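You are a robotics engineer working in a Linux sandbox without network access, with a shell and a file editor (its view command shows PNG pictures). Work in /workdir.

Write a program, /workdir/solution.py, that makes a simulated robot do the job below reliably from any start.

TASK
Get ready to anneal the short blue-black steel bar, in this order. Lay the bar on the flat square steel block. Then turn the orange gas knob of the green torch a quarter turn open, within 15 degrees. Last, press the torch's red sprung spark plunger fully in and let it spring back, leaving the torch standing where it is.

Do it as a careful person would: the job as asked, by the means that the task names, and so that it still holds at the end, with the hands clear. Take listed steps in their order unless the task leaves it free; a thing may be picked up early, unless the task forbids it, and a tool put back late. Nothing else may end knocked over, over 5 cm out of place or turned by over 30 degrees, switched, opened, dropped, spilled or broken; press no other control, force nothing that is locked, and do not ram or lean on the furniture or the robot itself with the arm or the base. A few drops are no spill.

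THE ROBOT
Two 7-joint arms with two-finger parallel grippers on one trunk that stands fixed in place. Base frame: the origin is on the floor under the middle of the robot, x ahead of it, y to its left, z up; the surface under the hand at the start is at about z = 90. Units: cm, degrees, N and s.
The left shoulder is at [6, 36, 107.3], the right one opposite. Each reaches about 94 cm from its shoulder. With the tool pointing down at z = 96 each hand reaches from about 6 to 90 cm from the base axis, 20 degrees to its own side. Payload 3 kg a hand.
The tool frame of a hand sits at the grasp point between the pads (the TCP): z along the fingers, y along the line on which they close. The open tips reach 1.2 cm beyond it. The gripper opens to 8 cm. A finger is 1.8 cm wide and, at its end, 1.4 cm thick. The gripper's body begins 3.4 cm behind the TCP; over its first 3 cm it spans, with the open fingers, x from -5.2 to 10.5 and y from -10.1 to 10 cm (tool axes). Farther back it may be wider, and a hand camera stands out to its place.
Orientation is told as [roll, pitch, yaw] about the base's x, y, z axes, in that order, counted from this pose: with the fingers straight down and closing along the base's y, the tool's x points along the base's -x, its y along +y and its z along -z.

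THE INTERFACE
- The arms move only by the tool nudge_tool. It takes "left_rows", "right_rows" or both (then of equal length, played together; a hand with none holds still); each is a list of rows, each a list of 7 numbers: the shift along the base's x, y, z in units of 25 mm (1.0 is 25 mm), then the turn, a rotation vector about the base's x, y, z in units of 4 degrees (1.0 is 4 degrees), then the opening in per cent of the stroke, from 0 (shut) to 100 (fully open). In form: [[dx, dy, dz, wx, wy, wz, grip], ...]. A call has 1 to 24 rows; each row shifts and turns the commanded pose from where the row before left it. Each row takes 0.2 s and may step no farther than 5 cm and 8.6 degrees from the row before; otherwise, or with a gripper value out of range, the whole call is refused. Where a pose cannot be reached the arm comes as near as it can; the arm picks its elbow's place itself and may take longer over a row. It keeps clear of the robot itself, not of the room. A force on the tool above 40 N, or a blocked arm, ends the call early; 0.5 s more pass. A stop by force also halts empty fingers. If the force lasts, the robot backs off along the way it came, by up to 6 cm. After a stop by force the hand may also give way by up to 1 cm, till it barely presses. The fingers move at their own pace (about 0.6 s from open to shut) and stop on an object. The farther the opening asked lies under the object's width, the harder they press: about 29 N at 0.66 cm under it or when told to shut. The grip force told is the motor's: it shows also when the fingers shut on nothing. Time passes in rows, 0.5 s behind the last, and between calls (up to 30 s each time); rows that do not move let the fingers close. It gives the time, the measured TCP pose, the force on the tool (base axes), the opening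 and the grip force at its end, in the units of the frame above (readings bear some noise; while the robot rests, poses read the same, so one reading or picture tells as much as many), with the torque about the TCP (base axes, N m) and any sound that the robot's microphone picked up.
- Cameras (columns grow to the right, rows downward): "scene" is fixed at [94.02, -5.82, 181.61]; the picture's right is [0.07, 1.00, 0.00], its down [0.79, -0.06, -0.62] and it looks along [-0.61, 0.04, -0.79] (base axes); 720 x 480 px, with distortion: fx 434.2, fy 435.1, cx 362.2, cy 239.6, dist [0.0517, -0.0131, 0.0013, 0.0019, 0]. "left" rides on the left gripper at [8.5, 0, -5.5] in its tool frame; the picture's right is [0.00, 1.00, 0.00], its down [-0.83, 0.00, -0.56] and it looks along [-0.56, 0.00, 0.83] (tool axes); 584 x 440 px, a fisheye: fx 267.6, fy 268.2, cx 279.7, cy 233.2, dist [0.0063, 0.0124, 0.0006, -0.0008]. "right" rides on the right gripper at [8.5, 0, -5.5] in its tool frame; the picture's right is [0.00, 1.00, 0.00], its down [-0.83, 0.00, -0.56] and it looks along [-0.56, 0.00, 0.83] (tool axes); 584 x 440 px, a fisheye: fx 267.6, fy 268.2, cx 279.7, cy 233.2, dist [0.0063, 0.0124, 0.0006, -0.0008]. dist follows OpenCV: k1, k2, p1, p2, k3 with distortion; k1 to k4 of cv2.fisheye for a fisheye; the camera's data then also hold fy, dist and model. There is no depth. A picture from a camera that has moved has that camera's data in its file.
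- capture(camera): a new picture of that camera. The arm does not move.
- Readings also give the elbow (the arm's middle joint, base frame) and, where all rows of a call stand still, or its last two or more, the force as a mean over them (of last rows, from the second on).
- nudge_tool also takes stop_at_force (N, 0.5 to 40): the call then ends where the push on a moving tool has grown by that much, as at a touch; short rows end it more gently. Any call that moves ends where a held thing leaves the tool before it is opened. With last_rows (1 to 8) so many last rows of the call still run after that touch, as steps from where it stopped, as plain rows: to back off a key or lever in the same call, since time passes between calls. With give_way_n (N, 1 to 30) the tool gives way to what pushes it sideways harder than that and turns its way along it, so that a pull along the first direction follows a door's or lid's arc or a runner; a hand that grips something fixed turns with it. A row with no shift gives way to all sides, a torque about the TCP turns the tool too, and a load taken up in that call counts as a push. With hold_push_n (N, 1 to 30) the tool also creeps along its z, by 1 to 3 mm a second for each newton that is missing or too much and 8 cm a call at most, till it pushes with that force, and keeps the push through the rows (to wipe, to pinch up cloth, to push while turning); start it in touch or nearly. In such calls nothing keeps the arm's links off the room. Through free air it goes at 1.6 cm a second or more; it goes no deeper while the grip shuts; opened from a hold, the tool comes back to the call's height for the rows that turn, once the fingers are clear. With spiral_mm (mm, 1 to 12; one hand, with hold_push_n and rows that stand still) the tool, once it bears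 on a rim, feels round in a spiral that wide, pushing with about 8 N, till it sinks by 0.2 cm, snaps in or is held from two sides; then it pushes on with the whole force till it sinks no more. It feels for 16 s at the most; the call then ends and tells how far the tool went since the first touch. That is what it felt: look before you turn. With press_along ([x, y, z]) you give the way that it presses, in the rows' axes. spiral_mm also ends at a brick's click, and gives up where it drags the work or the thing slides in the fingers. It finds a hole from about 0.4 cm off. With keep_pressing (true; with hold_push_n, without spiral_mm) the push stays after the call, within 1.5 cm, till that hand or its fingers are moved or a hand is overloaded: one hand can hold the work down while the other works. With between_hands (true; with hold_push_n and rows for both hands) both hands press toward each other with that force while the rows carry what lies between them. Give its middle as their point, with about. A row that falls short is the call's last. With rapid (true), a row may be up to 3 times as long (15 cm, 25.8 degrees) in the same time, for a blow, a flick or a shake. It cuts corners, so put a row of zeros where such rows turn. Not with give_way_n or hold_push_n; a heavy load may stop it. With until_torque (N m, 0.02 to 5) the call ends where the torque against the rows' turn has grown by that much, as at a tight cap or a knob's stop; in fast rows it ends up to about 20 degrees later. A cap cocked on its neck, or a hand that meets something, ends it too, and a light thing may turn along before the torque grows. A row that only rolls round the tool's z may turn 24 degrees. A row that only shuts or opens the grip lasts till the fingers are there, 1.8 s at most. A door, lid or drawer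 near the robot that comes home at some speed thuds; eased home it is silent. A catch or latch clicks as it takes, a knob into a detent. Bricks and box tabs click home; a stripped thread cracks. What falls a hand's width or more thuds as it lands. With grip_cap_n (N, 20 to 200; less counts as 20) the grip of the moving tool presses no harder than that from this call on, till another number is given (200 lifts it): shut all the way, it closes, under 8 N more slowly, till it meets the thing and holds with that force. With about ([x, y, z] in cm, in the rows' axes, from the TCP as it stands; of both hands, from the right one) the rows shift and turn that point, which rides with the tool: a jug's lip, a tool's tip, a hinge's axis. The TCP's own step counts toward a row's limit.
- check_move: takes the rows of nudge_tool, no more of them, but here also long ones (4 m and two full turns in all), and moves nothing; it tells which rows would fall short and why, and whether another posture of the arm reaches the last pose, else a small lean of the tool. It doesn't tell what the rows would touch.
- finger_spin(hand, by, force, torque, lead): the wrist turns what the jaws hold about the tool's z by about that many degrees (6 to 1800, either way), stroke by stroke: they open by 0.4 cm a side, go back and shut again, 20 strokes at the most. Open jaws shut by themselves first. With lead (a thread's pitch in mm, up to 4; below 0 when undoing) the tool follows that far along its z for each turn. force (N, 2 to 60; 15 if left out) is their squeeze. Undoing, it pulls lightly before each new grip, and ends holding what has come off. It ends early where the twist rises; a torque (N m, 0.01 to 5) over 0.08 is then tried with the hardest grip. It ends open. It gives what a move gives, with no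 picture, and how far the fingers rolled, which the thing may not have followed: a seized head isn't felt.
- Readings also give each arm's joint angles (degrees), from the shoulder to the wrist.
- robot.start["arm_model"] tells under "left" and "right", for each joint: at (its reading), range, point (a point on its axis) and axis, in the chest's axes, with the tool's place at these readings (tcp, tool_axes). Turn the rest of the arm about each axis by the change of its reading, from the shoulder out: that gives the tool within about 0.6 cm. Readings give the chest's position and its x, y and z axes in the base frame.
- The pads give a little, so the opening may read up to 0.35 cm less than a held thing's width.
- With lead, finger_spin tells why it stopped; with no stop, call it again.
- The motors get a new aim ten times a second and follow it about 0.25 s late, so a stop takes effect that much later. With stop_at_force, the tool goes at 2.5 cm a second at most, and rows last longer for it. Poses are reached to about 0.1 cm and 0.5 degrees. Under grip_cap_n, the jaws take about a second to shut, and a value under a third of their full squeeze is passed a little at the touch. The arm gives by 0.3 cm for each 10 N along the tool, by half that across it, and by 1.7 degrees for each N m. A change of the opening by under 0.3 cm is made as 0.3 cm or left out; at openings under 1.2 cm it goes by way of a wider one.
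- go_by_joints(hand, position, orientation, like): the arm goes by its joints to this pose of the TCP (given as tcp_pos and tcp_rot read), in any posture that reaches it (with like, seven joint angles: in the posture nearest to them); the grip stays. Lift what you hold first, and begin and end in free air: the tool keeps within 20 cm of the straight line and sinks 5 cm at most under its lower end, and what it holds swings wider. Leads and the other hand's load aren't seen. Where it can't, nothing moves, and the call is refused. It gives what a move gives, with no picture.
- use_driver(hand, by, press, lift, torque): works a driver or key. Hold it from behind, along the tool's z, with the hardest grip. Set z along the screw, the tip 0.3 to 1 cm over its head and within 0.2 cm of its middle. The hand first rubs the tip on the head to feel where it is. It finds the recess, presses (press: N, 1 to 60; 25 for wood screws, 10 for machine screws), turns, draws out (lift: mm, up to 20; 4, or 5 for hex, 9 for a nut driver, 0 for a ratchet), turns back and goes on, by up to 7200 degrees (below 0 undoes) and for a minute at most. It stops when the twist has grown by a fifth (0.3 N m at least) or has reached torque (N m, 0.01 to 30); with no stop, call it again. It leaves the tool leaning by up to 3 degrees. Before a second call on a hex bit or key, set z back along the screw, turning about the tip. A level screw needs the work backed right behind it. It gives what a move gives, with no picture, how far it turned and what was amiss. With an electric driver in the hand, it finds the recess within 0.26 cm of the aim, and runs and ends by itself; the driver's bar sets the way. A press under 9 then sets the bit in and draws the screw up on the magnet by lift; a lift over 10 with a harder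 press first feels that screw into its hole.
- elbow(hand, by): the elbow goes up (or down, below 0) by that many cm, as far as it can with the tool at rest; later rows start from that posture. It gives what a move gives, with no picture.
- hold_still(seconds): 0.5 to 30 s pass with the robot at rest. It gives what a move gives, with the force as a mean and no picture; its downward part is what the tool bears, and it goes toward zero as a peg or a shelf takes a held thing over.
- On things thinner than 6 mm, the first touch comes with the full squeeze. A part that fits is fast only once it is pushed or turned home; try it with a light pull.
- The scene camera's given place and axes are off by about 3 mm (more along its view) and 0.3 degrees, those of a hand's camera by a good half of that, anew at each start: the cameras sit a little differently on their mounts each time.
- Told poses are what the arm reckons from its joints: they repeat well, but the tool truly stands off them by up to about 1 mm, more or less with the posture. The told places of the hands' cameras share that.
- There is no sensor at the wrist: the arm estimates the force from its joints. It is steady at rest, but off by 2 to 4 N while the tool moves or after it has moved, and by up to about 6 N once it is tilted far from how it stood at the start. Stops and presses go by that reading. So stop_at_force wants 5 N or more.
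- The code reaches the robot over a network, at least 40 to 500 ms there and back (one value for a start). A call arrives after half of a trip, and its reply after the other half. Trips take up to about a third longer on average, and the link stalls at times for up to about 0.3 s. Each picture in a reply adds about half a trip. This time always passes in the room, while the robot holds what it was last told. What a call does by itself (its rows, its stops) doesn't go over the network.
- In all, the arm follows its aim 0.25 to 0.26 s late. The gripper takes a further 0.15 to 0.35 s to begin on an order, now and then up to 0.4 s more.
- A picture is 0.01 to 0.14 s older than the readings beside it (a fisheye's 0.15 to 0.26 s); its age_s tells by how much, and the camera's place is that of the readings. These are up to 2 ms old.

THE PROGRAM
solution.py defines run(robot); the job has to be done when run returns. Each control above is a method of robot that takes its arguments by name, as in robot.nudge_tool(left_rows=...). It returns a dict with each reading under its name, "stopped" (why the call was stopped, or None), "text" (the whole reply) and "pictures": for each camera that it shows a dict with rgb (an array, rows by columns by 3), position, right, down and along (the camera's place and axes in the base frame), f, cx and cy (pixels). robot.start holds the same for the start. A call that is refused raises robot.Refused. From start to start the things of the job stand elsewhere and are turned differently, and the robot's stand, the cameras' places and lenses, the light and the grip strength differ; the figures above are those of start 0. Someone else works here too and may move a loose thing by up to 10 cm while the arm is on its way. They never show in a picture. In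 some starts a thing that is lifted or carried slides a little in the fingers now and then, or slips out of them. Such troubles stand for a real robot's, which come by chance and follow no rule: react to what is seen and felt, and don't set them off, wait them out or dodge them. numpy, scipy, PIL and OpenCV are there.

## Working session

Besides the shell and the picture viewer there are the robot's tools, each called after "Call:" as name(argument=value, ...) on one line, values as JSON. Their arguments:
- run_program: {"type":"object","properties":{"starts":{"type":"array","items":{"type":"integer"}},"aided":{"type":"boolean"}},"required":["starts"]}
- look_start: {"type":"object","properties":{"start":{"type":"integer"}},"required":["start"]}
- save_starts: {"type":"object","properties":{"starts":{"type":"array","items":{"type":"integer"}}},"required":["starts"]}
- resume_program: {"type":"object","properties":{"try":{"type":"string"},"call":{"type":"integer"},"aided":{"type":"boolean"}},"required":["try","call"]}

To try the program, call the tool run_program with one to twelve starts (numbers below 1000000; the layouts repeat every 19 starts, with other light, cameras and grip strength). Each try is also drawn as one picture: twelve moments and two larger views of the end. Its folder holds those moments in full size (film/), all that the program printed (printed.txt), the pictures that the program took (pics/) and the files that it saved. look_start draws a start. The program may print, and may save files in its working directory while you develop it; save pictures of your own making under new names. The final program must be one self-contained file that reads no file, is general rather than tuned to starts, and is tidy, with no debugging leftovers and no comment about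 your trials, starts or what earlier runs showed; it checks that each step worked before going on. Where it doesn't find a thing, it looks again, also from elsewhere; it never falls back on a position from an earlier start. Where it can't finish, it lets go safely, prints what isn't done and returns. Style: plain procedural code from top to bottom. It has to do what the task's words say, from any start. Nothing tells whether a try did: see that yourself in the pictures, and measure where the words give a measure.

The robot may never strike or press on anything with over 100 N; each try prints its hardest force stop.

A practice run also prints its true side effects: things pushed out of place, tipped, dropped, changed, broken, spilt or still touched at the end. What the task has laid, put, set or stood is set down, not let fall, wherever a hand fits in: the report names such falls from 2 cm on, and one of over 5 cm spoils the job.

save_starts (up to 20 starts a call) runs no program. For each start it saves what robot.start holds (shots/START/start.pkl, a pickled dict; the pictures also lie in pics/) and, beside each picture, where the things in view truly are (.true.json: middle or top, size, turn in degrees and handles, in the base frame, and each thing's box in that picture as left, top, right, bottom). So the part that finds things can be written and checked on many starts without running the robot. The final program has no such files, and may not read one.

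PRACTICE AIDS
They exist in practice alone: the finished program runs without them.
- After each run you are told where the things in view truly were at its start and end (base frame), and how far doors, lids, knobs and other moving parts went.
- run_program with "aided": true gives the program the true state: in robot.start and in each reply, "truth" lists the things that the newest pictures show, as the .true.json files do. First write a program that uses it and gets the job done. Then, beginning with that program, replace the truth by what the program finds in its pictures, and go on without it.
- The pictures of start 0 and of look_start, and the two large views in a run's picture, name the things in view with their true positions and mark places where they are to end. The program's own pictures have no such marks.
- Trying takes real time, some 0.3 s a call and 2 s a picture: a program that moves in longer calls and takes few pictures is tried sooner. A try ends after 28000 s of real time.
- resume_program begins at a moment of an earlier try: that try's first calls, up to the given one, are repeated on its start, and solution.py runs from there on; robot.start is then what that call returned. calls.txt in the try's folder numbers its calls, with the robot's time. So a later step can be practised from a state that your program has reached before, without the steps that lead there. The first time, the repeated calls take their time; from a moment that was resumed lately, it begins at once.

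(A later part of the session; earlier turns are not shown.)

View /workdir/v/a.png

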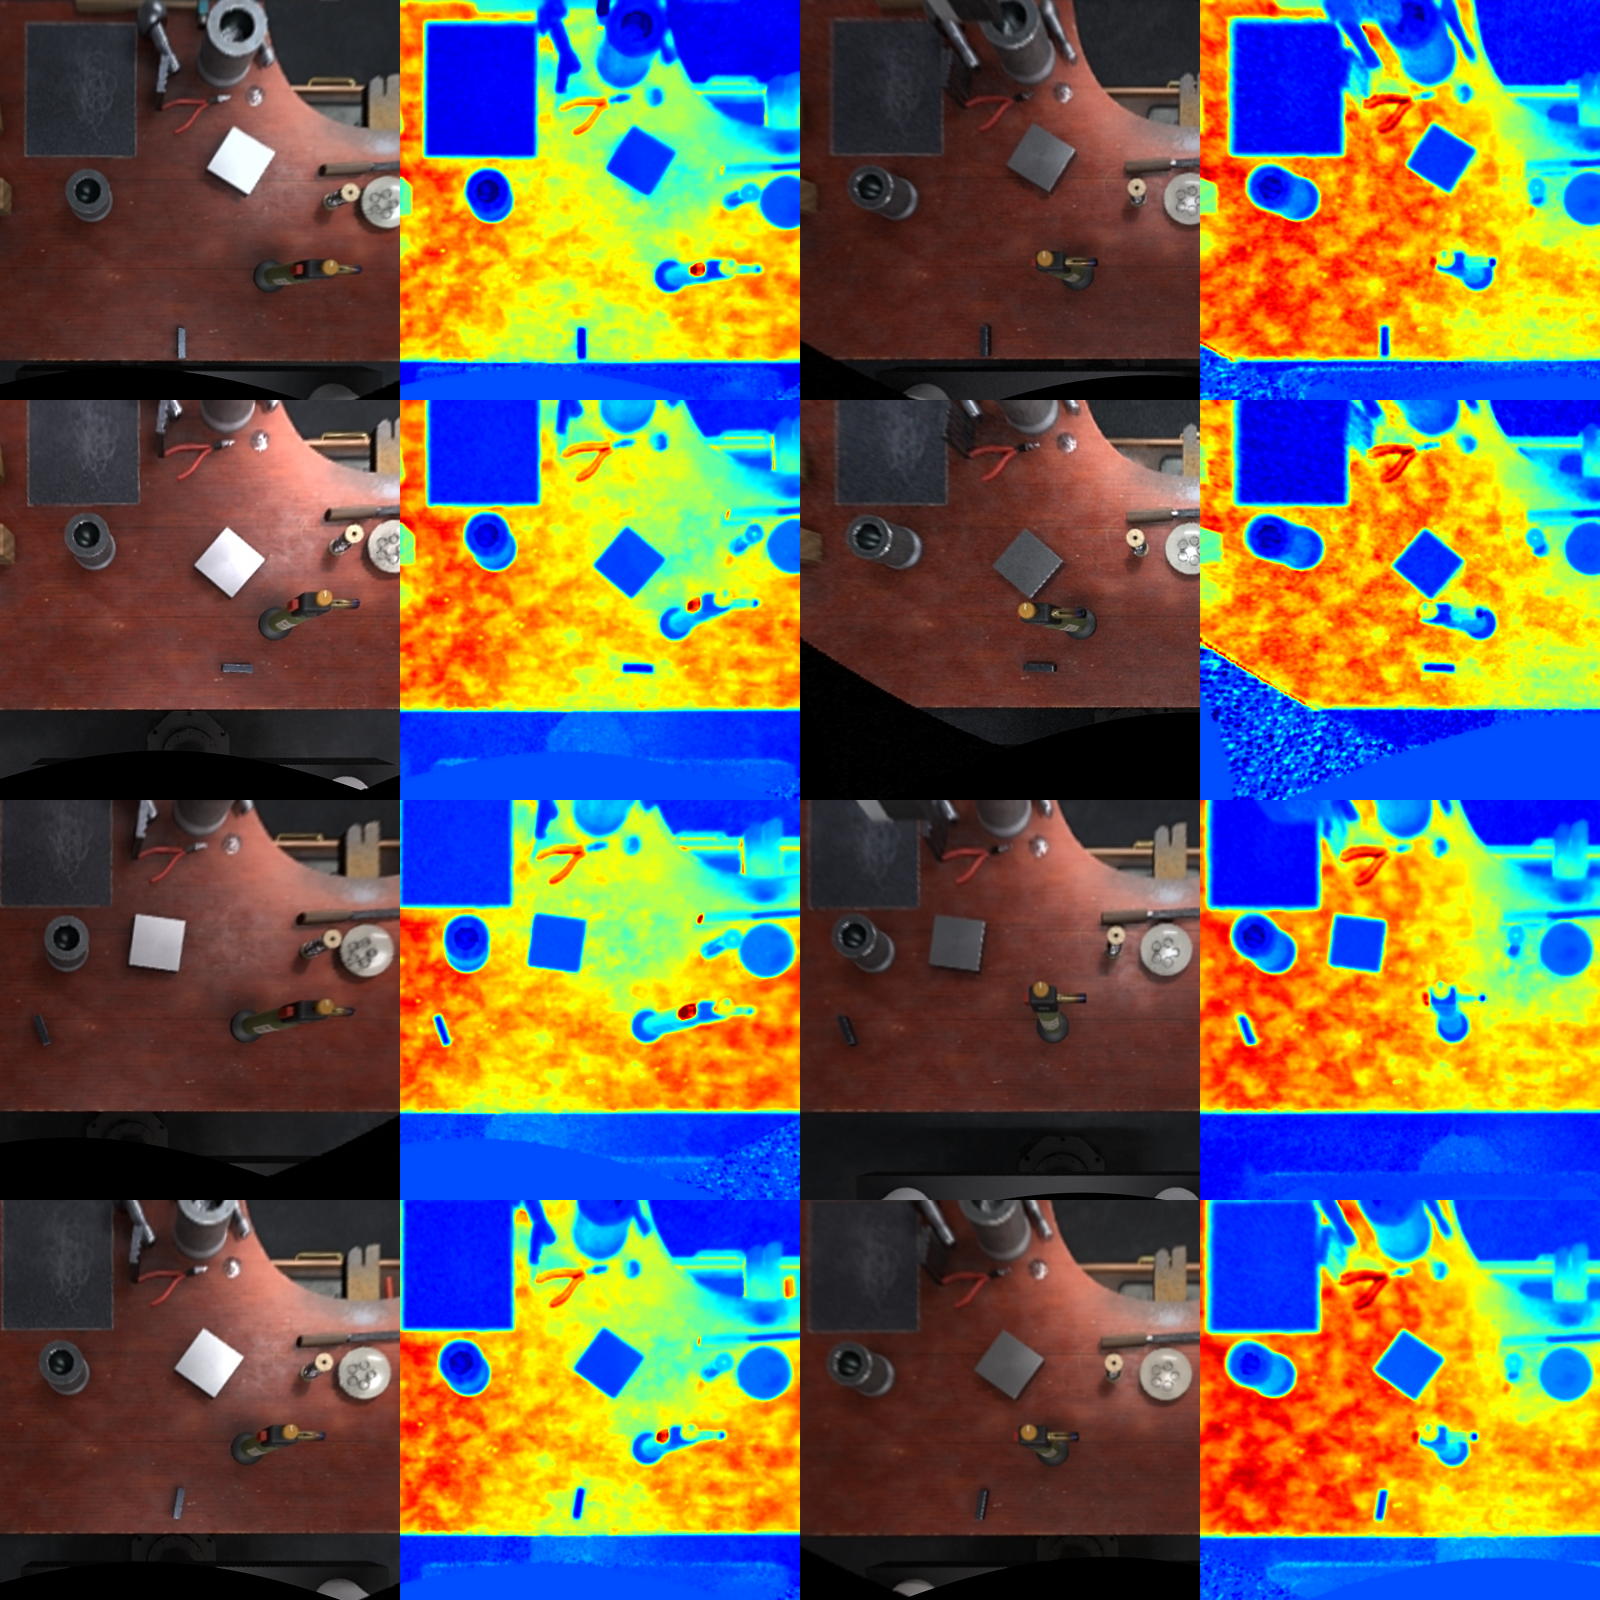

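```bash
cd /workdir; cat > solution.py <<'E'
import numpy as np, cv2, pickle
from scipy.spatial.transform import Rotation as Rot
R0=np.diag([-1.,1.,-1.])
def ax(yaw,pitch): return Rot.from_euler('yz',[pitch,yaw],degrees=True).as_matrix()@R0
C={};OUT=[];T={}
def move(robot,h,p,yaw,pitch,w,step=4.,turn=8.,**kw):
    a=C[h];b=np.array([*p,yaw,pitch],float)
    n=max(1,int(np.ceil(max(np.linalg.norm((b-a)[:3])/step,np.linalg.norm((b-a)[3:])/turn))))
    P=np.linspace(a,b,n+1)
    rows=[[*map(float,(v-u)[:3]/2.5),*map(float,Rot.from_matrix(ax(*v[3:])@ax(*u[3:]).T).as_rotvec(degrees=True)/4),w/8*100] for u,v in zip(P,P[1:])]
    C[h]=b
    for i in range(0,n,24):
        r=robot.nudge_tool(**{h+'_rows':rows[i:i+24]},**kw)
        if r['stopped']:
            R=Rot.from_euler('xyz',r[h+'_tcp_rot'],degrees=True).as_euler('xyz',degrees=True)
            m=P[min(n,i+12)][3]
            C[h]=np.array([*r[h+'_tcp_pos'],m+(R[2]-m+180)%360-180,R[1]]);break
    print(r['t'],h,b.round(1),'->',r[h+'_tcp_pos'],r[h+'_tcp_rot'],'F',r[h+'_wrist_force'],'w',r[h+'_width'],r[h+'_finger_force'],np.round(r[h+'_joint angles']),[l for l in r['text'].split('\n')[1:] if not l.startswith(('left_','right_','chest','left joints','right joints'))])
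    return r
def snap(robot,cam,tag):
    r=robot.capture(camera=cam)
    for t in r['truth']:
        if t['name']=='steel bench block' and 'top' not in t: T['block2']=t; continue
        o=T.get(t['name']);k='top' if 'top' in t else 'centre'
        if o and t['name']!='silver ring' and np.linalg.norm(np.subtract(o[k],t[k]))>0.3: print('   MOVED',tag,t['name'],o[k],o.get('yaw'),t[k],t.get('yaw'),t.get('tilt'))
        T[t['name']]=t
    OUT.append((tag,cam,r['pictures'][cam],dict(T),C.get(cam)))
def run(robot):
    st=robot.start
    for h in ('left','right'): C[h]=np.array([*st[h+'_tcp_pos'],0,0])
    for t in st['truth']:
        if t['name']!='steel bench block' or 'top' in t: T[t['name']]=t
    for pit in (0,-15):
        p=np.array([6+70*.766,36-70*.643,93.4]);R=Rot.from_matrix(ax(-40,pit)@R0).as_rotvec(degrees=True)/4
        print(robot.check_move(left_rows=[[*map(float,(p-C['left'][:3])/2.5),*map(float,R),100]]+[[.766/2.5,-.643/2.5,0,0,0,0,100]]*20)['text'])
    h='left'
    move(robot,'right',[36,-42,135],0,0,8)
    move(robot,h,[50,12,130],0,18,8)
    robot.hold_still(seconds=0.5)
    for c in ('left','right','scene'): snap(robot,c,'survey')
    for i in range(4):
        b=np.array(T['blued steel bar']['centre']);K=np.array(T['gas knob']['centre'])
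        az=np.degrees(np.arctan2(b[1]-36,b[0]-6))
        ys=[y for y in T['blued steel bar']['yaw']+180*np.arange(-3,3) if -190<y-az<100]
        fw=lambda y:np.array([np.cos(np.radians(y)),np.sin(np.radians(y)),0])
        yaw=max(ys,key=lambda y:min(18,np.linalg.norm((b-9*fw(y)-K)[:2]))-0.01*abs(y-az+45))
        move(robot,h,b+6*fw(yaw)+[0,0,19],yaw,0,8); snap(robot,h,'bar_high')
        if np.linalg.norm(b-T['blued steel bar']['centre'])>0.5: continue
        move(robot,h,b+[0,0,19],yaw,0,8); snap(robot,h,'bar_over')
        move(robot,h,b+[0,0,6],yaw,0,5); snap(robot,h,'bar_low')
        if np.linalg.norm(b-T['blued steel bar']['centre'])<0.5: break
        move(robot,h,b+[0,0,19],yaw,0,8)
    move(robot,h,[*b[:2],91.5],yaw,0,5,step=1,stop_at_force=8); snap(robot,h,'bar_down')
    move(robot,h,C[h][:3],yaw,0,0); snap(robot,h,'bar_grip')
    move(robot,h,b+[0,0,19],yaw,0,0); snap(robot,h,'bar_up')
    yaw=-40
    for i in range(3):
        B=np.array(T['steel bench block']['top'])
        move(robot,h,B+[0,0,18],yaw,0,0); snap(robot,h,'block_high')
        B=np.array(T['steel bench block']['top'])
        move(robot,h,B+[0,0,4],yaw,0,0); snap(robot,h,'block_low')
        if np.linalg.norm(B-T['steel bench block']['top'])<0.5: break
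    move(robot,h,B+[0,0,1],yaw,0,0,step=0.3,stop_at_force=6)
    move(robot,h,C[h][:3],yaw,0,5)
    move(robot,h,B+[0,0,6],yaw,0,8); snap(robot,h,'laid_low')
    move(robot,h,B+[0,0,18],yaw,0,8); snap(robot,h,'laid_high')
    K=np.array(T['gas knob']['centre'])
    move(robot,h,K+[0,0,8],-90,0,8); snap(robot,h,'knob_a')
    move(robot,h,K+[0,0,4],-90,15,8); snap(robot,h,'knob_a2')
    K=np.array(T['gas knob']['centre'])
    move(robot,h,K+[0,0,4],-180,15,8); snap(robot,h,'knob_b2')
    move(robot,h,K+[0,0,4],-180,0,8); snap(robot,h,'knob_b')
    K=np.array(T['gas knob']['centre'])
    move(robot,h,K+[0,0,.6],-180,0,4.5,step=1)
    move(robot,h,K+[0,0,.6],-180,0,0)
    move(robot,h,K+[0,0,.2],-180,0,0)
    move(robot,h,K+[0,0,.2],-90,0,0,turn=5)
    move(robot,h,K+[0,0,.6],-90,0,0)
    move(robot,h,K+[0,0,.6],-90,0,8)
    move(robot,h,K+[0,0,4],-90,0,8); snap(robot,h,'knob_c')
    move(robot,h,K+[0,0,4],-90,15,8); snap(robot,h,'knob_c2')
    K=np.array(T['gas knob']['centre']); ty=T['spark button']['axis']; yaw=np.degrees(np.arctan2(ty[1],ty[0]))-90
    R=ax(yaw,55);a=R[:,2];n=-R[:,0]
    P=K+[0,0,-2.5]-0.35*np.array(ty)+1.8*n-0.1*a
    move(robot,h,K+[0,0,4],yaw,15,8); snap(robot,h,'knob_d')
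    move(robot,h,P-9*a+[0,0,3],yaw,55,8); snap(robot,h,'pinch_far')
    move(robot,h,P-5*a+0.4*n,yaw,55,8); snap(robot,h,'pinch_near')
    move(robot,h,P+0.4*n,yaw,55,8,step=1)
    move(robot,h,P,yaw,55,8,step=1); snap(robot,h,'pinch_in')
    move(robot,h,P,yaw,55,6.4)
    move(robot,h,P,yaw,55,0); snap(robot,h,'pinch_shut')
    move(robot,h,P,yaw,55,8); snap(robot,h,'pinch_open')
    move(robot,h,P+0.4*n,yaw,55,8,step=1)
    move(robot,h,P-9*a+0.4*n,yaw,55,8,step=2); snap(robot,h,'pinch_out')
    move(robot,h,K+[-4,6,15],yaw,15,8); snap(robot,h,'end')
    pickle.dump(OUT,open('views.pkl','wb'))
E
cp solution.py aided1.py
```

```text
(no output)
```

Call:
run_program(starts=[0,4,5,6,7,10,12,13,14,15,17,18], aided=true)

```text
start 0: the program ran to its end; ended at 70 s after 67 calls; force stops 0; side effects: none; picture: runs/005_start0/film.png
truly, at the start (base frame, cm): blued steel bar middle [26.8, 8.4, 90.7], turned -180.0 degrees; steel bench block top [63.6, -3.2, 92.0], turned -38.0 degrees; gas knob middle [40.5, -10.0, 105.6], turned to 0.0 degrees (shut 0.0, open 90.0); spark button middle [40.5, -7.3, 102.5], slid to -0.0 (shut 0.0, open 0.5); butane torch middle [40.5, -11.7, 97.2], turned -90.0 degrees; binding wire spool middle [56.0, -22.5, 92.5], turned -90.0 degrees
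truly, at the end (base frame, cm): blued steel bar middle [63.6, -3.2, 92.7], turned -40.0 degrees; steel bench block top [63.6, -3.2, 92.0], turned -38.0 degrees; gas knob middle [40.7, -10.4, 105.6], turned to 89.0 degrees (shut 0.0, open 90.0); spark button middle [40.7, -7.7, 102.5], slid to -0.0 (shut 0.0, open 0.5); butane torch middle [40.6, -12.1, 97.2], turned -91.0 degrees; binding wire spool middle [56.0, -22.5, 92.5], turned -90.0 degrees; steel bench block middle [63.6, -3.2, 91.0], turned -32.0 degrees; silver ring middle [54.3, -31.3, 90.6], turned -90.0 degrees
truly, parts that move: gas knob turns from 0 (shut) to 90 (open) degrees: 0 at the start, 0 to 89 on the way, 89 at the end; spark button slides from 0 (shut) to 5 (open) mm: -0 at the start, -0 to 5 on the way, -0 at the end; chain-nose pliers handle turns from 0 (shut) to 28 (open) degrees: 0 at the start, 0 to 0 on the way, 0 at the end
, -10.04, 106.12] [0.3, -0.4, -90.1] F [-1.0, 1.5, -0.4] w 8.0 0.1 [ 40.   5.  14. 114.  -1.  61. -36.] []
50.8 left [ 40.5 -10.  109.6 -90.    0. ] -> [40.46, -10.03, 109.52] [0.3, -0.4, -90.1] F [0.1, 1.2, 1.8] w 8.0 0.1 [ 40.   4.  14. 111.  -1.  65. -36.] []
52.1 left [ 40.5 -10.  109.6 -90.   15. ] -> [40.51, -10.06, 109.55] [0.1, 14.9, -90.0] F [-0.6, 1.2, 0.2] w 8.0 0.0 [ 46.  12.  10.  98. -10.  83. -31.] []
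55.2 left [  40.5  -10.1  109.6 -178.9   15. ] -> [40.53, -10.14, 109.61] [-0.1, 14.7, -178.8] F [-1.1, 1.2, 1.5] w 8.0 0.1 [  42.   -0.   14.  117.  -15.   56. -115.] []
57.2 left [  32.    -9.9  109.8 -178.9   55. ] -> [31.96, -9.93, 109.81] [0.1, 54.9, -178.6] F [-1.3, 1.6, -0.9] w 8.0 0.1 [ 45. -10.  28. 134. -62.  56. -68.] []
58.3 left [  35.1   -9.9  104.2 -178.9   55. ] -> [35.05, -9.9, 104.13] [0.0, 54.9, -178.7] F [-1.6, 3.3, 1.3] w 8.0 0.0 [ 42.  -2.  27. 134. -72.  53. -60.] []
60.3 left [  39.1   -9.8  101.4 -178.9   55. ] -> [39.18, -9.75, 101.26] [0.1, 54.8, -178.6] F [-2.4, 1.5, 1.7] w 8.0 0.0 [ 40.   4.  24. 132. -78.  51. -57.] []
61.1 left [  39.4   -9.8  101.7 -178.9   55. ] -> [39.37, -9.79, 101.59] [0.0, 54.8, -178.7] F [-3.3, 2.2, 1.5] w 8.0 0.0 [ 40.   3.  24. 132. -78.  51. -58.] []
62.5 left [  39.4   -9.8  101.7 -178.9   55. ] -> [39.36, -9.79, 101.57] [0.0, 54.8, -178.7] F [-3.3, 2.2, 1.5] w 6.4 0.0 [ 40.   3.  24. 132. -78.  51. -58.] []
64.2 left [  39.4   -9.8  101.7 -178.9   55. ] -> [39.35, -9.79, 101.58] [-0.3, 54.9, -178.9] F [-3.4, 1.8, 1.1] w 4.85 29.1 [ 40.   3.  24. 132. -78.  51. -58.] ['heard: click']
   MOVED pinch_shut spark button [40.5, -7.4, 102.5] None [40.5, -7.8, 102.5] None None
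65.7 left [  39.4   -9.8  101.7 -178.9   55. ] -> [39.35, -9.78, 101.58] [-0.2, 54.9, -178.9] F [-3.3, 2.0, 1.1] w 8.0 0.1 [ 40.   3.  24. 132. -78.  51. -58.] []
   MOVED pinch_open gas knob [40.6, -10.0, 105.6] None [40.7, -10.4, 105.6] None None
   MOVED pinch_open butane torch [40.6, -11.8, 97.3] -90.0 [40.6, -12.1, 97.2] -91.0 0
66.7 left [  39.1   -9.8  101.4 -178.9   55. ] -> [39.13, -9.86, 101.27] [-0.3, 54.9, -178.9] F [-2.7, 2.7, 1.8] w 8.0 0.0 [ 40.   4.  25. 132. -78.  51. -57.] []
68.3 left [  31.8   -9.9  106.5 -178.9   55. ] -> [31.75, -9.98, 106.35] [-0.3, 54.9, -178.9] F [-2.0, 0.7, -0.2] w 8.0 0.0 [ 44.  -6.  29. 135. -66.  56. -63.] []
70.2 left [  36.5   -4.1  120.6 -178.9   15. ] -> [36.44, -4.16, 120.57] [0.4, 14.7, -178.8] F [0.2, -0.2, 2.3] w 8.0 0.0 [  50.  -16.    6.  119.  -11.   69. -120.] []

start 4: the program ran to its end; ended at 78 s after 67 calls; force stops 0; side effects: none; picture: runs/005_start4/film.png
truly, at the start (base frame, cm): blued steel bar middle [28.1, 5.6, 90.7], turned 108.0 degrees; steel bench block top [52.6, -1.9, 92.0], turned -46.0 degrees; gas knob middle [40.5, -5.0, 105.6], turned to 0.0 degrees (shut 0.0, open 90.0); spark button middle [40.5, -2.3, 102.5], slid to -0.0 (shut 0.0, open 0.5)
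truly, at the end (base frame, cm): blued steel bar middle [52.6, -1.9, 92.7], turned 140.0 degrees; steel bench block top [52.6, -1.9, 92.0], turned -46.0 degrees; gas knob middle [40.6, -4.9, 105.6], turned to 89.3 degrees (shut 0.0, open 90.0); spark button middle [40.7, -2.2, 102.5], slid to -0.0 (shut 0.0, open 0.5); butane torch middle [40.5, -6.6, 97.2], turned -92.0 degrees; steel bench block middle [52.6, -1.9, 91.0], turned -40.0 degrees; binding wire spool middle [56.0, -17.5, 92.5], turned -90.0 degrees; silver ring middle [54.3, -26.3, 90.6], turned -90.0 degrees
truly, parts that move: gas knob turns from 0 (shut) to 90 (open) degrees: 0 at the start, 0 to 89.3 on the way, 89.3 at the end; spark button slides from 0 (shut) to 5 (open) mm: -0 at the start, -0 to 5.1 on the way, -0 at the end; chain-nose pliers handle turns from 0 (shut) to 28 (open) degrees: 0 at the start, 0 to 0 on the way, 0 at the end
    0. ] -> [40.47, -4.97, 106.15] [0.1, 0.1, -89.9] F [1.5, 0.5, 0.8] w 2.0 37.1 [ 27.  -2.  23. 122.   1.  60. -40.] []
53.3 left [ 40.5  -5.  106.2 -90.    0. ] -> [40.47, -4.98, 106.14] [0.1, 0.1, -89.9] F [1.1, 1.1, 0.9] w 7.96 0.1 [ 27.  -2.  23. 122.   1.  60. -40.] []
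54.3 left [ 40.5  -5.  109.6 -90.    0. ] -> [40.5, -4.97, 109.51] [0.1, 0.1, -89.9] F [0.7, 0.7, -0.1] w 7.96 0.0 [ 27.  -3.  23. 119.   1.  64. -41.] []
55.8 left [ 40.5  -5.  109.6 -90.   15. ] -> [40.55, -5.0, 109.6] [-0.2, 14.9, -89.9] F [0.4, 0.9, 0.1] w 7.96 0.0 [ 29.   5.  25. 108. -11.  80. -33.] []
59.5 left [  40.5   -4.9  109.6 -179.4   15. ] -> [40.48, -4.78, 109.58] [0.2, 15.2, -179.6] F [-0.2, 1.0, 1.1] w 7.96 0.1 [  30.   -9.   22.  127.  -11.   52. -121.] []
61.8 left [  32.    -4.6  109.8 -179.4   55. ] -> [31.96, -4.61, 109.8] [0.3, 55.2, -179.3] F [0.2, 0.9, -0.7] w 7.96 0.2 [ 24. -26.  43. 145. -52.  43. -76.] []
63.3 left [  35.1   -4.6  104.2 -179.4   55. ] -> [35.0, -4.58, 104.25] [0.2, 55.2, -179.3] F [-0.5, 0.6, -0.7] w 7.96 0.0 [ 15. -16.  49. 144. -66.  40. -64.] []
65.6 left [  39.2   -4.6  101.4 -179.4   55. ] -> [39.09, -4.53, 101.32] [0.2, 55.1, -179.3] F [0.7, -1.1, -0.1] w 7.96 0.0 [ 10.  -7.  50. 141. -79.  42. -57.] []
66.7 left [  39.4   -4.6  101.7 -179.4   55. ] -> [39.29, -4.51, 101.62] [0.3, 55.1, -179.3] F [1.7, -0.8, -0.3] w 7.96 0.1 [ 10.  -7.  49. 141. -78.  42. -57.] []
68.4 left [  39.4   -4.6  101.7 -179.4   55. ] -> [39.29, -4.51, 101.62] [0.2, 55.1, -179.3] F [1.7, -0.9, -0.4] w 6.36 0.1 [ 10.  -7.  49. 141. -78.  42. -57.] []
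70.8 left [  39.4   -4.6  101.7 -179.4   55. ] -> [39.29, -4.53, 101.62] [0.1, 55.1, -179.4] F [1.6, -1.1, -0.2] w 4.85 36.9 [ 10.  -7.  50. 141. -78.  42. -57.] ['heard: click']
72.5 left [  39.4   -4.6  101.7 -179.4   55. ] -> [39.29, -4.53, 101.62] [0.1, 55.1, -179.4] F [1.6, -0.9, -0.1] w 7.99 0.0 [ 10.  -7.  50. 141. -78.  42. -57.] []
   MOVED pinch_open spark button [40.4, -2.5, 102.5] None [40.7, -2.2, 102.5] None None
73.8 left [  39.2   -4.6  101.4 -179.4   55. ] -> [39.12, -4.51, 101.32] [0.1, 55.1, -179.4] F [1.0, 0.2, -1.6] w 7.99 0.0 [ 10.  -7.  50. 141. -79.  42. -57.] []
75.6 left [  31.8   -4.6  106.5 -179.4   55. ] -> [31.76, -4.54, 106.44] [0.2, 55.0, -179.3] F [0.9, -1.6, -0.7] w 7.99 0.0 [ 20. -23.  48. 146. -56.  41. -70.] []
77.9 left [  36.5    1.1  120.6 -179.4   15. ] -> [36.48, 1.17, 120.59] [0.2, 15.3, -179.5] F [0.2, 0.4, 0.2] w 7.99 0.1 [  39.  -24.   12.  126.   -7.   68. -127.] []

start 5: the program ran to its end; ended at 90 s after 67 calls; force stops 0; side effects: none; picture: runs/005_start5/film.png
truly, at the start (base frame, cm): blued steel bar middle [41.4, -2.1, 90.7], turned 88.0 degrees; steel bench block top [62.3, -0.2, 92.0], turned -137.0 degrees; gas knob middle [50.5, -10.0, 105.6], turned to 0.0 degrees (shut 0.0, open 90.0); spark button middle [50.5, -7.3, 102.5], slid to -0.0 (shut 0.0, open 0.5); butane torch middle [50.5, -11.7, 97.2], turned -90.0 degrees; silver ring middle [63.5, -33.7, 90.6], turned -90.0 degrees; binding wire spool middle [66.0, -22.5, 92.5], turned -90.0 degrees; parts dish middle [65.5, -33.0, 90.9], turned -90.0 degrees
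truly, at the end (base frame, cm): blued steel bar middle [62.5, -0.1, 92.7], turned 140.0 degrees; steel bench block top [62.3, -0.2, 92.0], turned -137.0 degrees; gas knob middle [50.7, -10.1, 105.6], turned to 90.0 degrees (shut 0.0, open 90.0); spark button middle [50.8, -7.4, 102.5], slid to -0.0 (shut 0.0, open 0.5); butane torch middle [50.6, -11.8, 97.2], turned -93.0 degrees; steel bench block middle [62.3, -0.2, 91.0], turned -131.0 degrees; binding wire spool middle [66.0, -22.5, 92.5], turned -90.0 degrees; silver ring middle [64.3, -31.3, 90.6], turned -90.0 degrees
truly, parts that move: gas knob turns from 0 (shut) to 90 (open) degrees: 0 at the start, 0 to 90 on the way, 90 at the end; spark button slides from 0 (shut) to 5 (open) mm: -0 at the start, -0 to 5 on the way, -0 at the end; chain-nose pliers handle turns from 0 (shut) to 28 (open) degrees: 0 at the start, 0 to 0 on the way, 0 at the end
9.99, 106.14] [0.1, 0.1, -89.9] F [0.2, -1.6, -2.3] w 7.99 0.2 [ 31.  17.  17.  98.  -5.  66. -40.] []
62.0 left [ 50.5 -10.  109.6 -90.    0. ] -> [50.48, -9.98, 109.51] [0.1, 0.0, -89.9] F [-0.4, -1.5, -1.6] w 7.99 0.1 [ 31.  16.  17.  95.  -5.  70. -41.] []
64.0 left [ 50.5 -10.  109.6 -90.   15. ] -> [50.48, -9.96, 109.58] [0.2, 14.7, -89.9] F [0.2, -1.2, -1.8] w 7.99 0.1 [ 37.  24.  16.  82. -16.  87. -36.] []
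68.0 left [  50.5  -10.   109.6 -180.    15. ] -> [50.46, -9.94, 109.58] [-0.2, 15.2, 179.8] F [1.8, -0.2, -1.9] w 7.99 0.0 [  25.   11.   25.  105.  -19.   57. -121.] []
70.5 left [  42.    -9.7  109.8 -180.    55. ] -> [41.95, -9.62, 109.89] [0.0, 55.2, -179.9] F [2.7, 1.3, -2.5] w 7.99 0.1 [ 32.  -4.  29. 128. -70.  48. -72.] []
72.5 left [  45.1   -9.6  104.2 -180.    55. ] -> [45.0, -9.67, 104.16] [-0.2, 55.0, -179.9] F [2.6, 2.0, -1.1] w 7.99 0.1 [ 30.   5.  28. 127. -80.  47. -64.] []
75.1 left [  49.2   -9.6  101.4 -180.    55. ] -> [49.08, -9.65, 101.36] [-0.2, 55.0, 179.9] F [1.5, 2.3, -1.2] w 7.99 0.1 [ 29.  11.  25. 123. -86.  46. -62.] []
76.3 left [  49.4   -9.6  101.7 -180.    55. ] -> [49.31, -9.62, 101.64] [-0.2, 55.0, -180.0] F [1.8, 1.5, -2.2] w 7.99 0.0 [ 29.  11.  25. 122. -86.  45. -62.] []
78.3 left [  49.4   -9.6  101.7 -180.    55. ] -> [49.3, -9.62, 101.64] [-0.2, 55.0, 180.0] F [1.9, 1.6, -2.2] w 6.4 0.0 [ 29.  11.  25. 122. -86.  45. -62.] []
80.4 left [  49.4   -9.6  101.7 -180.    55. ] -> [49.3, -9.65, 101.65] [-0.3, 55.0, 179.8] F [1.9, 1.1, -2.1] w 4.86 30.0 [ 29.  11.  25. 122. -86.  45. -62.] ['heard: click']
82.5 left [  49.4   -9.6  101.7 -180.    55. ] -> [49.29, -9.64, 101.65] [-0.3, 55.0, 179.8] F [1.9, 1.3, -2.2] w 7.94 0.0 [ 29.  11.  25. 122. -86.  45. -62.] []
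   MOVED pinch_open gas knob [50.5, -9.8, 105.6] None [50.7, -10.1, 105.6] None None
   MOVED pinch_open spark button [50.5, -7.6, 102.5] None [50.8, -7.4, 102.5] None None
   MOVED pinch_open butane torch [50.5, -11.5, 97.3] -90.0 [50.6, -11.8, 97.2] -93.0 0
84.3 left [  49.2   -9.6  101.4 -180.    55. ] -> [49.09, -9.69, 101.34] [-0.4, 55.0, 179.8] F [1.5, 1.7, -1.0] w 7.94 0.1 [ 29.  12.  25. 123. -86.  46. -62.] []
86.3 left [  41.8   -9.7  106.5 -180.    55. ] -> [41.81, -9.62, 106.48] [-0.4, 55.0, 179.8] F [3.2, 1.5, -3.1] w 7.94 0.0 [ 32.  -1.  29. 130. -74.  48. -66.] []
89.0 left [  46.5   -4.   120.6 -180.    15. ] -> [46.47, -4.03, 120.52] [0.2, 15.2, -179.9] F [0.0, 1.1, -2.3] w 7.94 0.1 [  31.   -6.   16.  108.  -10.   67. -130.] []

start 6: the program ran to its end; ended at 67 s after 67 calls; force stops 0; side effects: none; picture: runs/005_start6/film.png
truly, at the start (base frame, cm): blued steel bar middle [35.9, 31.4, 90.7], turned 14.0 degrees; steel bench block top [62.6, 13.2, 92.0], turned -150.0 degrees; gas knob middle [45.5, -10.0, 105.6], turned to 0.0 degrees (shut 0.0, open 90.0); spark button middle [45.5, -7.3, 102.5], slid to -0.0 (shut 0.0, open 0.5); butane torch middle [45.5, -11.7, 97.2], turned -90.0 degrees
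truly, at the end (base frame, cm): blued steel bar middle [62.7, 13.3, 92.7], turned -40.0 degrees; steel bench block top [62.6, 13.2, 92.0], turned -150.0 degrees; gas knob middle [45.4, -10.4, 105.6], turned to 89.7 degrees (shut 0.0, open 90.0); spark button middle [45.4, -7.7, 102.5], slid to -0.0 (shut 0.0, open 0.5); butane torch middle [45.4, -12.1, 97.2], turned -90.0 degrees; binding wire spool middle [61.0, -22.5, 92.5], turned -90.0 degrees; steel bench block middle [62.6, 13.2, 91.0], turned -144.0 degrees; silver ring middle [59.3, -31.3, 90.6], turned -90.0 degrees
truly, parts that move: gas knob turns from 0 (shut) to 90 (open) degrees: 0 at the start, 0 to 89.9 on the way, 89.7 at the end; spark button slides from 0 (shut) to 5 (open) mm: -0 at the start, -0 to 5.1 on the way, -0 at the end; chain-nose pliers handle turns from 0 (shut) to 28 (open) degrees: 0 at the start, 0 to 0 on the way, 0 at the end
8] [0.1, 0.0, -90.1] F [0.5, -1.7, -1.1] w 8.0 0.0 [ 29.  11.  22. 106.  -5.  63. -38.] []
48.7 left [ 45.5 -10.  109.6 -90.    0. ] -> [45.47, -10.04, 109.51] [0.1, 0.0, -90.1] F [0.0, -1.1, -1.5] w 8.0 0.0 [ 29.  10.  22. 103.  -4.  68. -38.] []
49.9 left [ 45.5 -10.  109.6 -90.   15. ] -> [45.44, -10.09, 109.52] [0.0, 14.9, -90.0] F [-0.8, 0.7, -2.2] w 8.0 0.0 [ 34.  18.  22.  90. -15.  85. -32.] []
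53.0 left [  45.3  -10.   109.6 -179.4   15. ] -> [45.19, -10.08, 109.47] [0.0, 15.2, -179.6] F [-0.6, -2.9, -3.8] w 8.0 0.1 [  25.    5.   28.  112.  -18.   56. -118.] []
54.8 left [  36.8   -9.7  109.8 -179.4   55. ] -> [36.74, -9.84, 109.73] [0.2, 55.0, -179.4] F [0.7, -1.7, -3.3] w 8.0 0.0 [ 29.  -8.  37. 132. -65.  50. -70.] []
55.9 left [  39.9   -9.7  104.2 -179.4   55. ] -> [39.71, -9.77, 104.2] [0.1, 55.1, -179.4] F [1.1, 0.2, -3.2] w 8.0 0.1 [ 27.   1.  36. 131. -76.  50. -62.] []
57.8 left [  44.    -9.7  101.4 -179.4   55. ] -> [43.78, -9.7, 101.26] [0.1, 55.0, -179.4] F [0.3, -2.3, -2.8] w 8.0 0.0 [ 26.   8.  34. 128. -84.  49. -59.] []
58.6 left [  44.2   -9.7  101.7 -179.4   55. ] -> [44.04, -9.72, 101.59] [0.1, 55.0, -179.4] F [-0.5, -2.2, -3.4] w 8.0 0.1 [ 25.   7.  34. 128. -83.  49. -59.] []
59.9 left [  44.2   -9.7  101.7 -179.4   55. ] -> [44.03, -9.73, 101.58] [0.1, 55.0, -179.4] F [-0.4, -2.2, -3.3] w 6.4 0.0 [ 25.   7.  34. 128. -83.  49. -59.] []
61.1 left [  44.2   -9.7  101.7 -179.4   55. ] -> [44.03, -9.72, 101.58] [-0.2, 55.0, -179.7] F [-0.3, -2.5, -3.4] w 4.82 40.1 [ 25.   7.  34. 128. -83.  49. -60.] ['heard: click']
   MOVED pinch_shut spark button [45.3, -7.3, 102.5] None [45.4, -7.8, 102.5] None None
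62.4 left [  44.2   -9.7  101.7 -179.4   55. ] -> [44.02, -9.72, 101.58] [-0.2, 55.0, -179.7] F [-0.4, -1.9, -3.3] w 8.0 0.0 [ 25.   7.  34. 128. -83.  49. -60.] []
   MOVED pinch_open gas knob [45.4, -10.0, 105.6] None [45.4, -10.4, 105.6] None None
   MOVED pinch_open butane torch [45.4, -11.7, 97.3] -90.0 [45.4, -12.1, 97.2] -90.0 0
63.3 left [  44.    -9.7  101.4 -179.4   55. ] -> [43.79, -9.71, 101.28] [-0.2, 55.1, -179.7] F [-0.5, -2.7, -3.7] w 8.0 0.2 [ 26.   8.  34. 128. -84.  49. -59.] []
64.9 left [  36.6   -9.7  106.5 -179.4   55. ] -> [36.51, -9.74, 106.37] [-0.2, 55.0, -179.7] F [-0.8, -0.8, -2.9] w 8.0 0.0 [ 29.  -5.  38. 133. -70.  51. -65.] []
66.7 left [  41.3   -4.   120.6 -179.4   15. ] -> [41.08, -4.01, 120.51] [0.1, 15.0, -179.5] F [-0.5, -1.5, -2.4] w 8.0 0.0 [  33.  -12.   18.  114.   -9.   68. -126.] []

start 7: the program ran to its end; ended at 97 s after 67 calls; force stops 0; side effects: none; picture: runs/005_start7/film.png
truly, at the start (base frame, cm): blued steel bar middle [49.2, 23.9, 90.7], turned -89.0 degrees; steel bench block top [63.8, 18.6, 92.0], turned 72.0 degrees; gas knob middle [50.5, -5.0, 105.6], turned to 0.0 degrees (shut 0.0, open 90.0); spark button middle [50.5, -2.3, 102.5], slid to -0.0 (shut 0.0, open 0.5); butane torch middle [50.5, -6.7, 97.2], turned -90.0 degrees
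truly, at the end (base frame, cm): blued steel bar middle [63.9, 18.6, 92.7], turned -40.0 degrees; steel bench block top [63.8, 18.6, 92.0], turned 72.0 degrees; gas knob middle [50.6, -5.0, 105.6], turned to 89.5 degrees (shut 0.0, open 90.0); spark button middle [50.7, -2.2, 102.5], slid to -0.0 (shut 0.0, open 0.5); butane torch middle [50.6, -6.7, 97.2], turned -92.0 degrees; steel bench block middle [63.8, 18.6, 91.0], turned 78.0 degrees; binding wire spool middle [66.0, -17.5, 92.5], turned -90.0 degrees; silver ring middle [64.3, -26.3, 90.6], turned -90.0 degrees
truly, parts that move: gas knob turns from 0 (shut) to 90 (open) degrees: 0 at the start, 0 to 89.5 on the way, 89.5 at the end; spark button slides from 0 (shut) to 5 (open) mm: -0 at the start, -0 to 5 on the way, -0 at the end; chain-nose pliers handle turns from 0 (shut) to 28 (open) degrees: 0 at the start, 0 to 0 on the way, 0 at the end
  19. 107.  -4.  63. -45.] []
67.0 left [ 50.5  -5.  106.2 -90.    0. ] -> [50.49, -4.98, 106.14] [0.2, -0.2, -90.1] F [1.3, -0.8, -1.6] w 7.98 0.1 [ 25.  11.  19. 107.  -4.  63. -45.] []
68.1 left [ 50.5  -5.  109.6 -90.    0. ] -> [50.49, -4.95, 109.48] [0.1, -0.2, -90.1] F [2.2, -0.6, -2.4] w 7.98 0.0 [ 25.   9.  19. 104.  -3.  67. -45.] []
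70.0 left [ 50.5  -5.  109.6 -90.   15. ] -> [50.46, -4.9, 109.48] [-0.3, 14.6, -90.0] F [1.7, 1.1, -1.2] w 7.98 0.0 [ 30.  16.  19.  93. -15.  83. -39.] []
74.2 left [  50.5   -5.   109.6 -179.4   15. ] -> [50.47, -4.93, 109.62] [0.0, 15.0, -179.8] F [-0.3, -0.9, 0.5] w 7.98 0.0 [  21.    4.   24.  114.  -15.   53. -126.] []
76.9 left [  42.    -4.7  109.8 -179.4   55. ] -> [41.97, -4.65, 109.72] [0.0, 55.1, -179.2] F [1.7, 0.6, -0.7] w 7.98 0.1 [ 21. -13.  34. 137. -67.  41. -73.] []
79.1 left [  45.1   -4.7  104.2 -179.4   55. ] -> [45.0, -4.66, 104.18] [-0.2, 54.9, -179.4] F [1.5, 0.8, -0.7] w 7.98 0.1 [ 18.  -3.  35. 135. -80.  41. -63.] []
82.0 left [  49.2   -4.7  101.4 -179.4   55. ] -> [49.05, -4.62, 101.31] [-0.2, 54.9, -179.4] F [0.6, 0.9, 0.7] w 7.98 0.0 [ 17.   6.  33. 130. -88.  42. -60.] []
83.1 left [  49.4   -4.7  101.7 -179.4   55. ] -> [49.31, -4.58, 101.63] [-0.1, 54.9, -179.4] F [0.4, 0.7, -1.8] w 7.98 0.0 [ 17.   5.  33. 130. -88.  41. -60.] []
85.1 left [  49.4   -4.7  101.7 -179.4   55. ] -> [49.3, -4.58, 101.62] [-0.2, 54.9, -179.4] F [0.4, 0.7, -1.9] w 6.38 0.1 [ 17.   5.  33. 130. -88.  41. -60.] []
87.2 left [  49.4   -4.7  101.7 -179.4   55. ] -> [49.3, -4.59, 101.62] [-0.3, 54.9, -179.5] F [0.4, 1.0, -2.3] w 4.85 25.8 [ 17.   5.  33. 130. -88.  41. -60.] ['heard: click']
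   MOVED pinch_shut spark button [50.5, -2.3, 102.5] None [50.5, -2.6, 102.5] None None
89.5 left [  49.4   -4.7  101.7 -179.4   55. ] -> [49.3, -4.59, 101.62] [-0.3, 54.9, -179.5] F [0.4, 0.6, -2.3] w 8.0 0.0 [ 17.   5.  33. 130. -88.  41. -60.] []
   MOVED pinch_open spark button [50.5, -2.6, 102.5] None [50.7, -2.2, 102.5] None None
91.3 left [  49.2   -4.7  101.4 -179.4   55. ] -> [49.06, -4.61, 101.27] [-0.3, 54.9, -179.5] F [2.4, 0.7, 1.0] w 8.0 0.1 [ 17.   6.  33. 130. -88.  42. -60.] []
93.3 left [  41.8   -4.7  106.5 -179.4   55. ] -> [41.69, -4.65, 106.42] [-0.3, 54.9, -179.5] F [2.1, -0.3, -1.5] w 8.0 0.0 [ 21.  -9.  36. 138. -73.  41. -67.] []
96.1 left [  46.5    1.   120.6 -179.4   15. ] -> [46.42, 1.12, 120.51] [0.1, 15.0, -179.5] F [0.4, 0.1, -1.8] w 8.0 0.0 [  30.  -12.   13.  116.   -8.   66. -134.] []

start 10: the program ran to its end; ended at 77 s after 67 calls; force stops 0; side effects: none; picture: runs/005_start10/film.png
truly, at the start (base frame, cm): blued steel bar middle [41.4, 6.4, 90.7], turned 9.0 degrees; steel bench block top [59.3, 0.2, 92.0], turned 12.0 degrees; gas knob middle [45.5, -10.0, 105.6], turned to 0.0 degrees (shut 0.0, open 90.0); spark button middle [45.5, -7.3, 102.5], slid to -0.0 (shut 0.0, open 0.5)
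truly, at the end (base frame, cm): blued steel bar middle [59.3, 0.2, 92.7], turned 140.0 degrees; steel bench block top [59.3, 0.2, 92.0], turned 12.0 degrees; gas knob middle [45.5, -10.2, 105.6], turned to 89.9 degrees (shut 0.0, open 90.0); spark button middle [45.5, -7.4, 102.5], slid to -0.0 (shut 0.0, open 0.5); butane torch middle [45.5, -11.9, 97.2], turned -90.0 degrees; steel bench block middle [59.3, 0.2, 91.0], turned 18.0 degrees; binding wire spool middle [61.0, -22.5, 92.5], turned -90.0 degrees; silver ring middle [59.3, -31.3, 90.6], turned -90.0 degrees
truly, parts that move: gas knob turns from 0 (shut) to 90 (open) degrees: 0 at the start, 0 to 89.9 on the way, 89.9 at the end; spark button slides from 0 (shut) to 5 (open) mm: -0 at the start, -0 to 5 on the way, -0 at the end; chain-nose pliers handle turns from 0 (shut) to 28 (open) degrees: 0 at the start, 0 to 0 on the way, 0 at the end
[45.5, -10.0, 106.2] [0.1, 0.1, -90.1] F [0.1, -0.2, -1.5] w 2.07 32.1 [ 35.  11.  16. 106.  -4.  63. -38.] []
55.0 left [ 45.5 -10.  106.2 -90.    0. ] -> [45.5, -10.0, 106.19] [0.1, 0.2, -89.6] F [0.3, -0.1, -1.5] w 8.0 0.1 [ 35.  11.  16. 106.  -4.  63. -38.] []
55.8 left [ 45.5 -10.  109.6 -90.    0. ] -> [45.5, -9.99, 109.53] [0.1, 0.1, -89.6] F [-1.1, 0.3, -1.8] w 8.0 0.0 [ 35.  10.  16. 103.  -3.  68. -38.] []
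57.4 left [ 45.5 -10.  109.6 -90.   15. ] -> [45.5, -9.99, 109.59] [0.2, 15.0, -89.6] F [-0.8, 0.7, -2.8] w 8.0 0.0 [ 39.  17.  16.  91. -13.  85. -33.] []
60.8 left [  45.5  -10.   109.6 -180.    15. ] -> [45.52, -10.0, 109.58] [0.0, 15.0, -179.8] F [0.7, -0.9, -2.9] w 8.0 0.1 [  31.    5.   22.  112.  -17.   56. -119.] []
62.7 left [  37.    -9.7  109.8 -180.    55. ] -> [36.96, -9.64, 109.85] [0.2, 55.2, -179.8] F [0.5, -2.0, -3.3] w 8.0 0.1 [ 35.  -8.  31. 132. -66.  50. -70.] []
64.1 left [  40.1   -9.6  104.2 -180.    55. ] -> [39.93, -9.63, 104.22] [0.0, 55.2, -179.9] F [-0.3, -1.9, -3.6] w 8.0 0.0 [ 33.   0.  30. 132. -76.  49. -62.] []
66.4 left [  44.2   -9.6  101.4 -180.    55. ] -> [44.17, -9.62, 101.24] [0.0, 55.1, -180.0] F [-0.4, -2.0, -3.0] w 8.0 0.2 [ 31.   7.  28. 128. -84.  48. -59.] []
67.3 left [  44.4   -9.6  101.7 -180.    55. ] -> [44.34, -9.64, 101.68] [0.0, 55.1, -180.0] F [-0.5, -1.8, -4.5] w 8.0 0.0 [ 31.   7.  28. 128. -83.  47. -60.] []
68.8 left [  44.4   -9.6  101.7 -180.    55. ] -> [44.33, -9.65, 101.67] [0.0, 55.1, -180.0] F [-0.5, -1.8, -4.5] w 6.4 0.2 [ 31.   7.  28. 128. -83.  47. -60.] []
70.4 left [  44.4   -9.6  101.7 -180.    55. ] -> [44.31, -9.66, 101.67] [-0.2, 55.2, 179.9] F [-0.3, -2.4, -2.2] w 4.84 32.2 [ 31.   7.  28. 128. -83.  48. -60.] ['heard: click, click']
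   MOVED pinch_shut spark button [45.5, -7.3, 102.5] None [45.5, -7.7, 102.5] None None
71.9 left [  44.4   -9.6  101.7 -180.    55. ] -> [44.31, -9.65, 101.67] [0.7, 55.1, -179.4] F [0.9, -1.8, -4.8] w 8.0 0.1 [ 31.   7.  28. 128. -83.  47. -59.] []
73.0 left [  44.2   -9.6  101.4 -180.    55. ] -> [44.11, -9.62, 101.32] [0.6, 55.1, -179.4] F [2.1, -1.5, -3.9] w 8.0 0.0 [ 31.   7.  28. 128. -84.  47. -59.] []
74.7 left [  36.8   -9.7  106.5 -180.    55. ] -> [36.76, -9.62, 106.42] [0.7, 55.0, -179.4] F [1.1, -3.2, -4.3] w 8.0 0.0 [ 34.  -5.  32. 134. -71.  50. -64.] []
76.8 left [  41.5   -4.   120.6 -180.    15. ] -> [41.45, -3.99, 120.52] [0.1, 15.0, -179.9] F [0.0, -1.8, -3.3] w 8.0 0.1 [  41.  -11.   10.  114.  -10.   68. -126.] []

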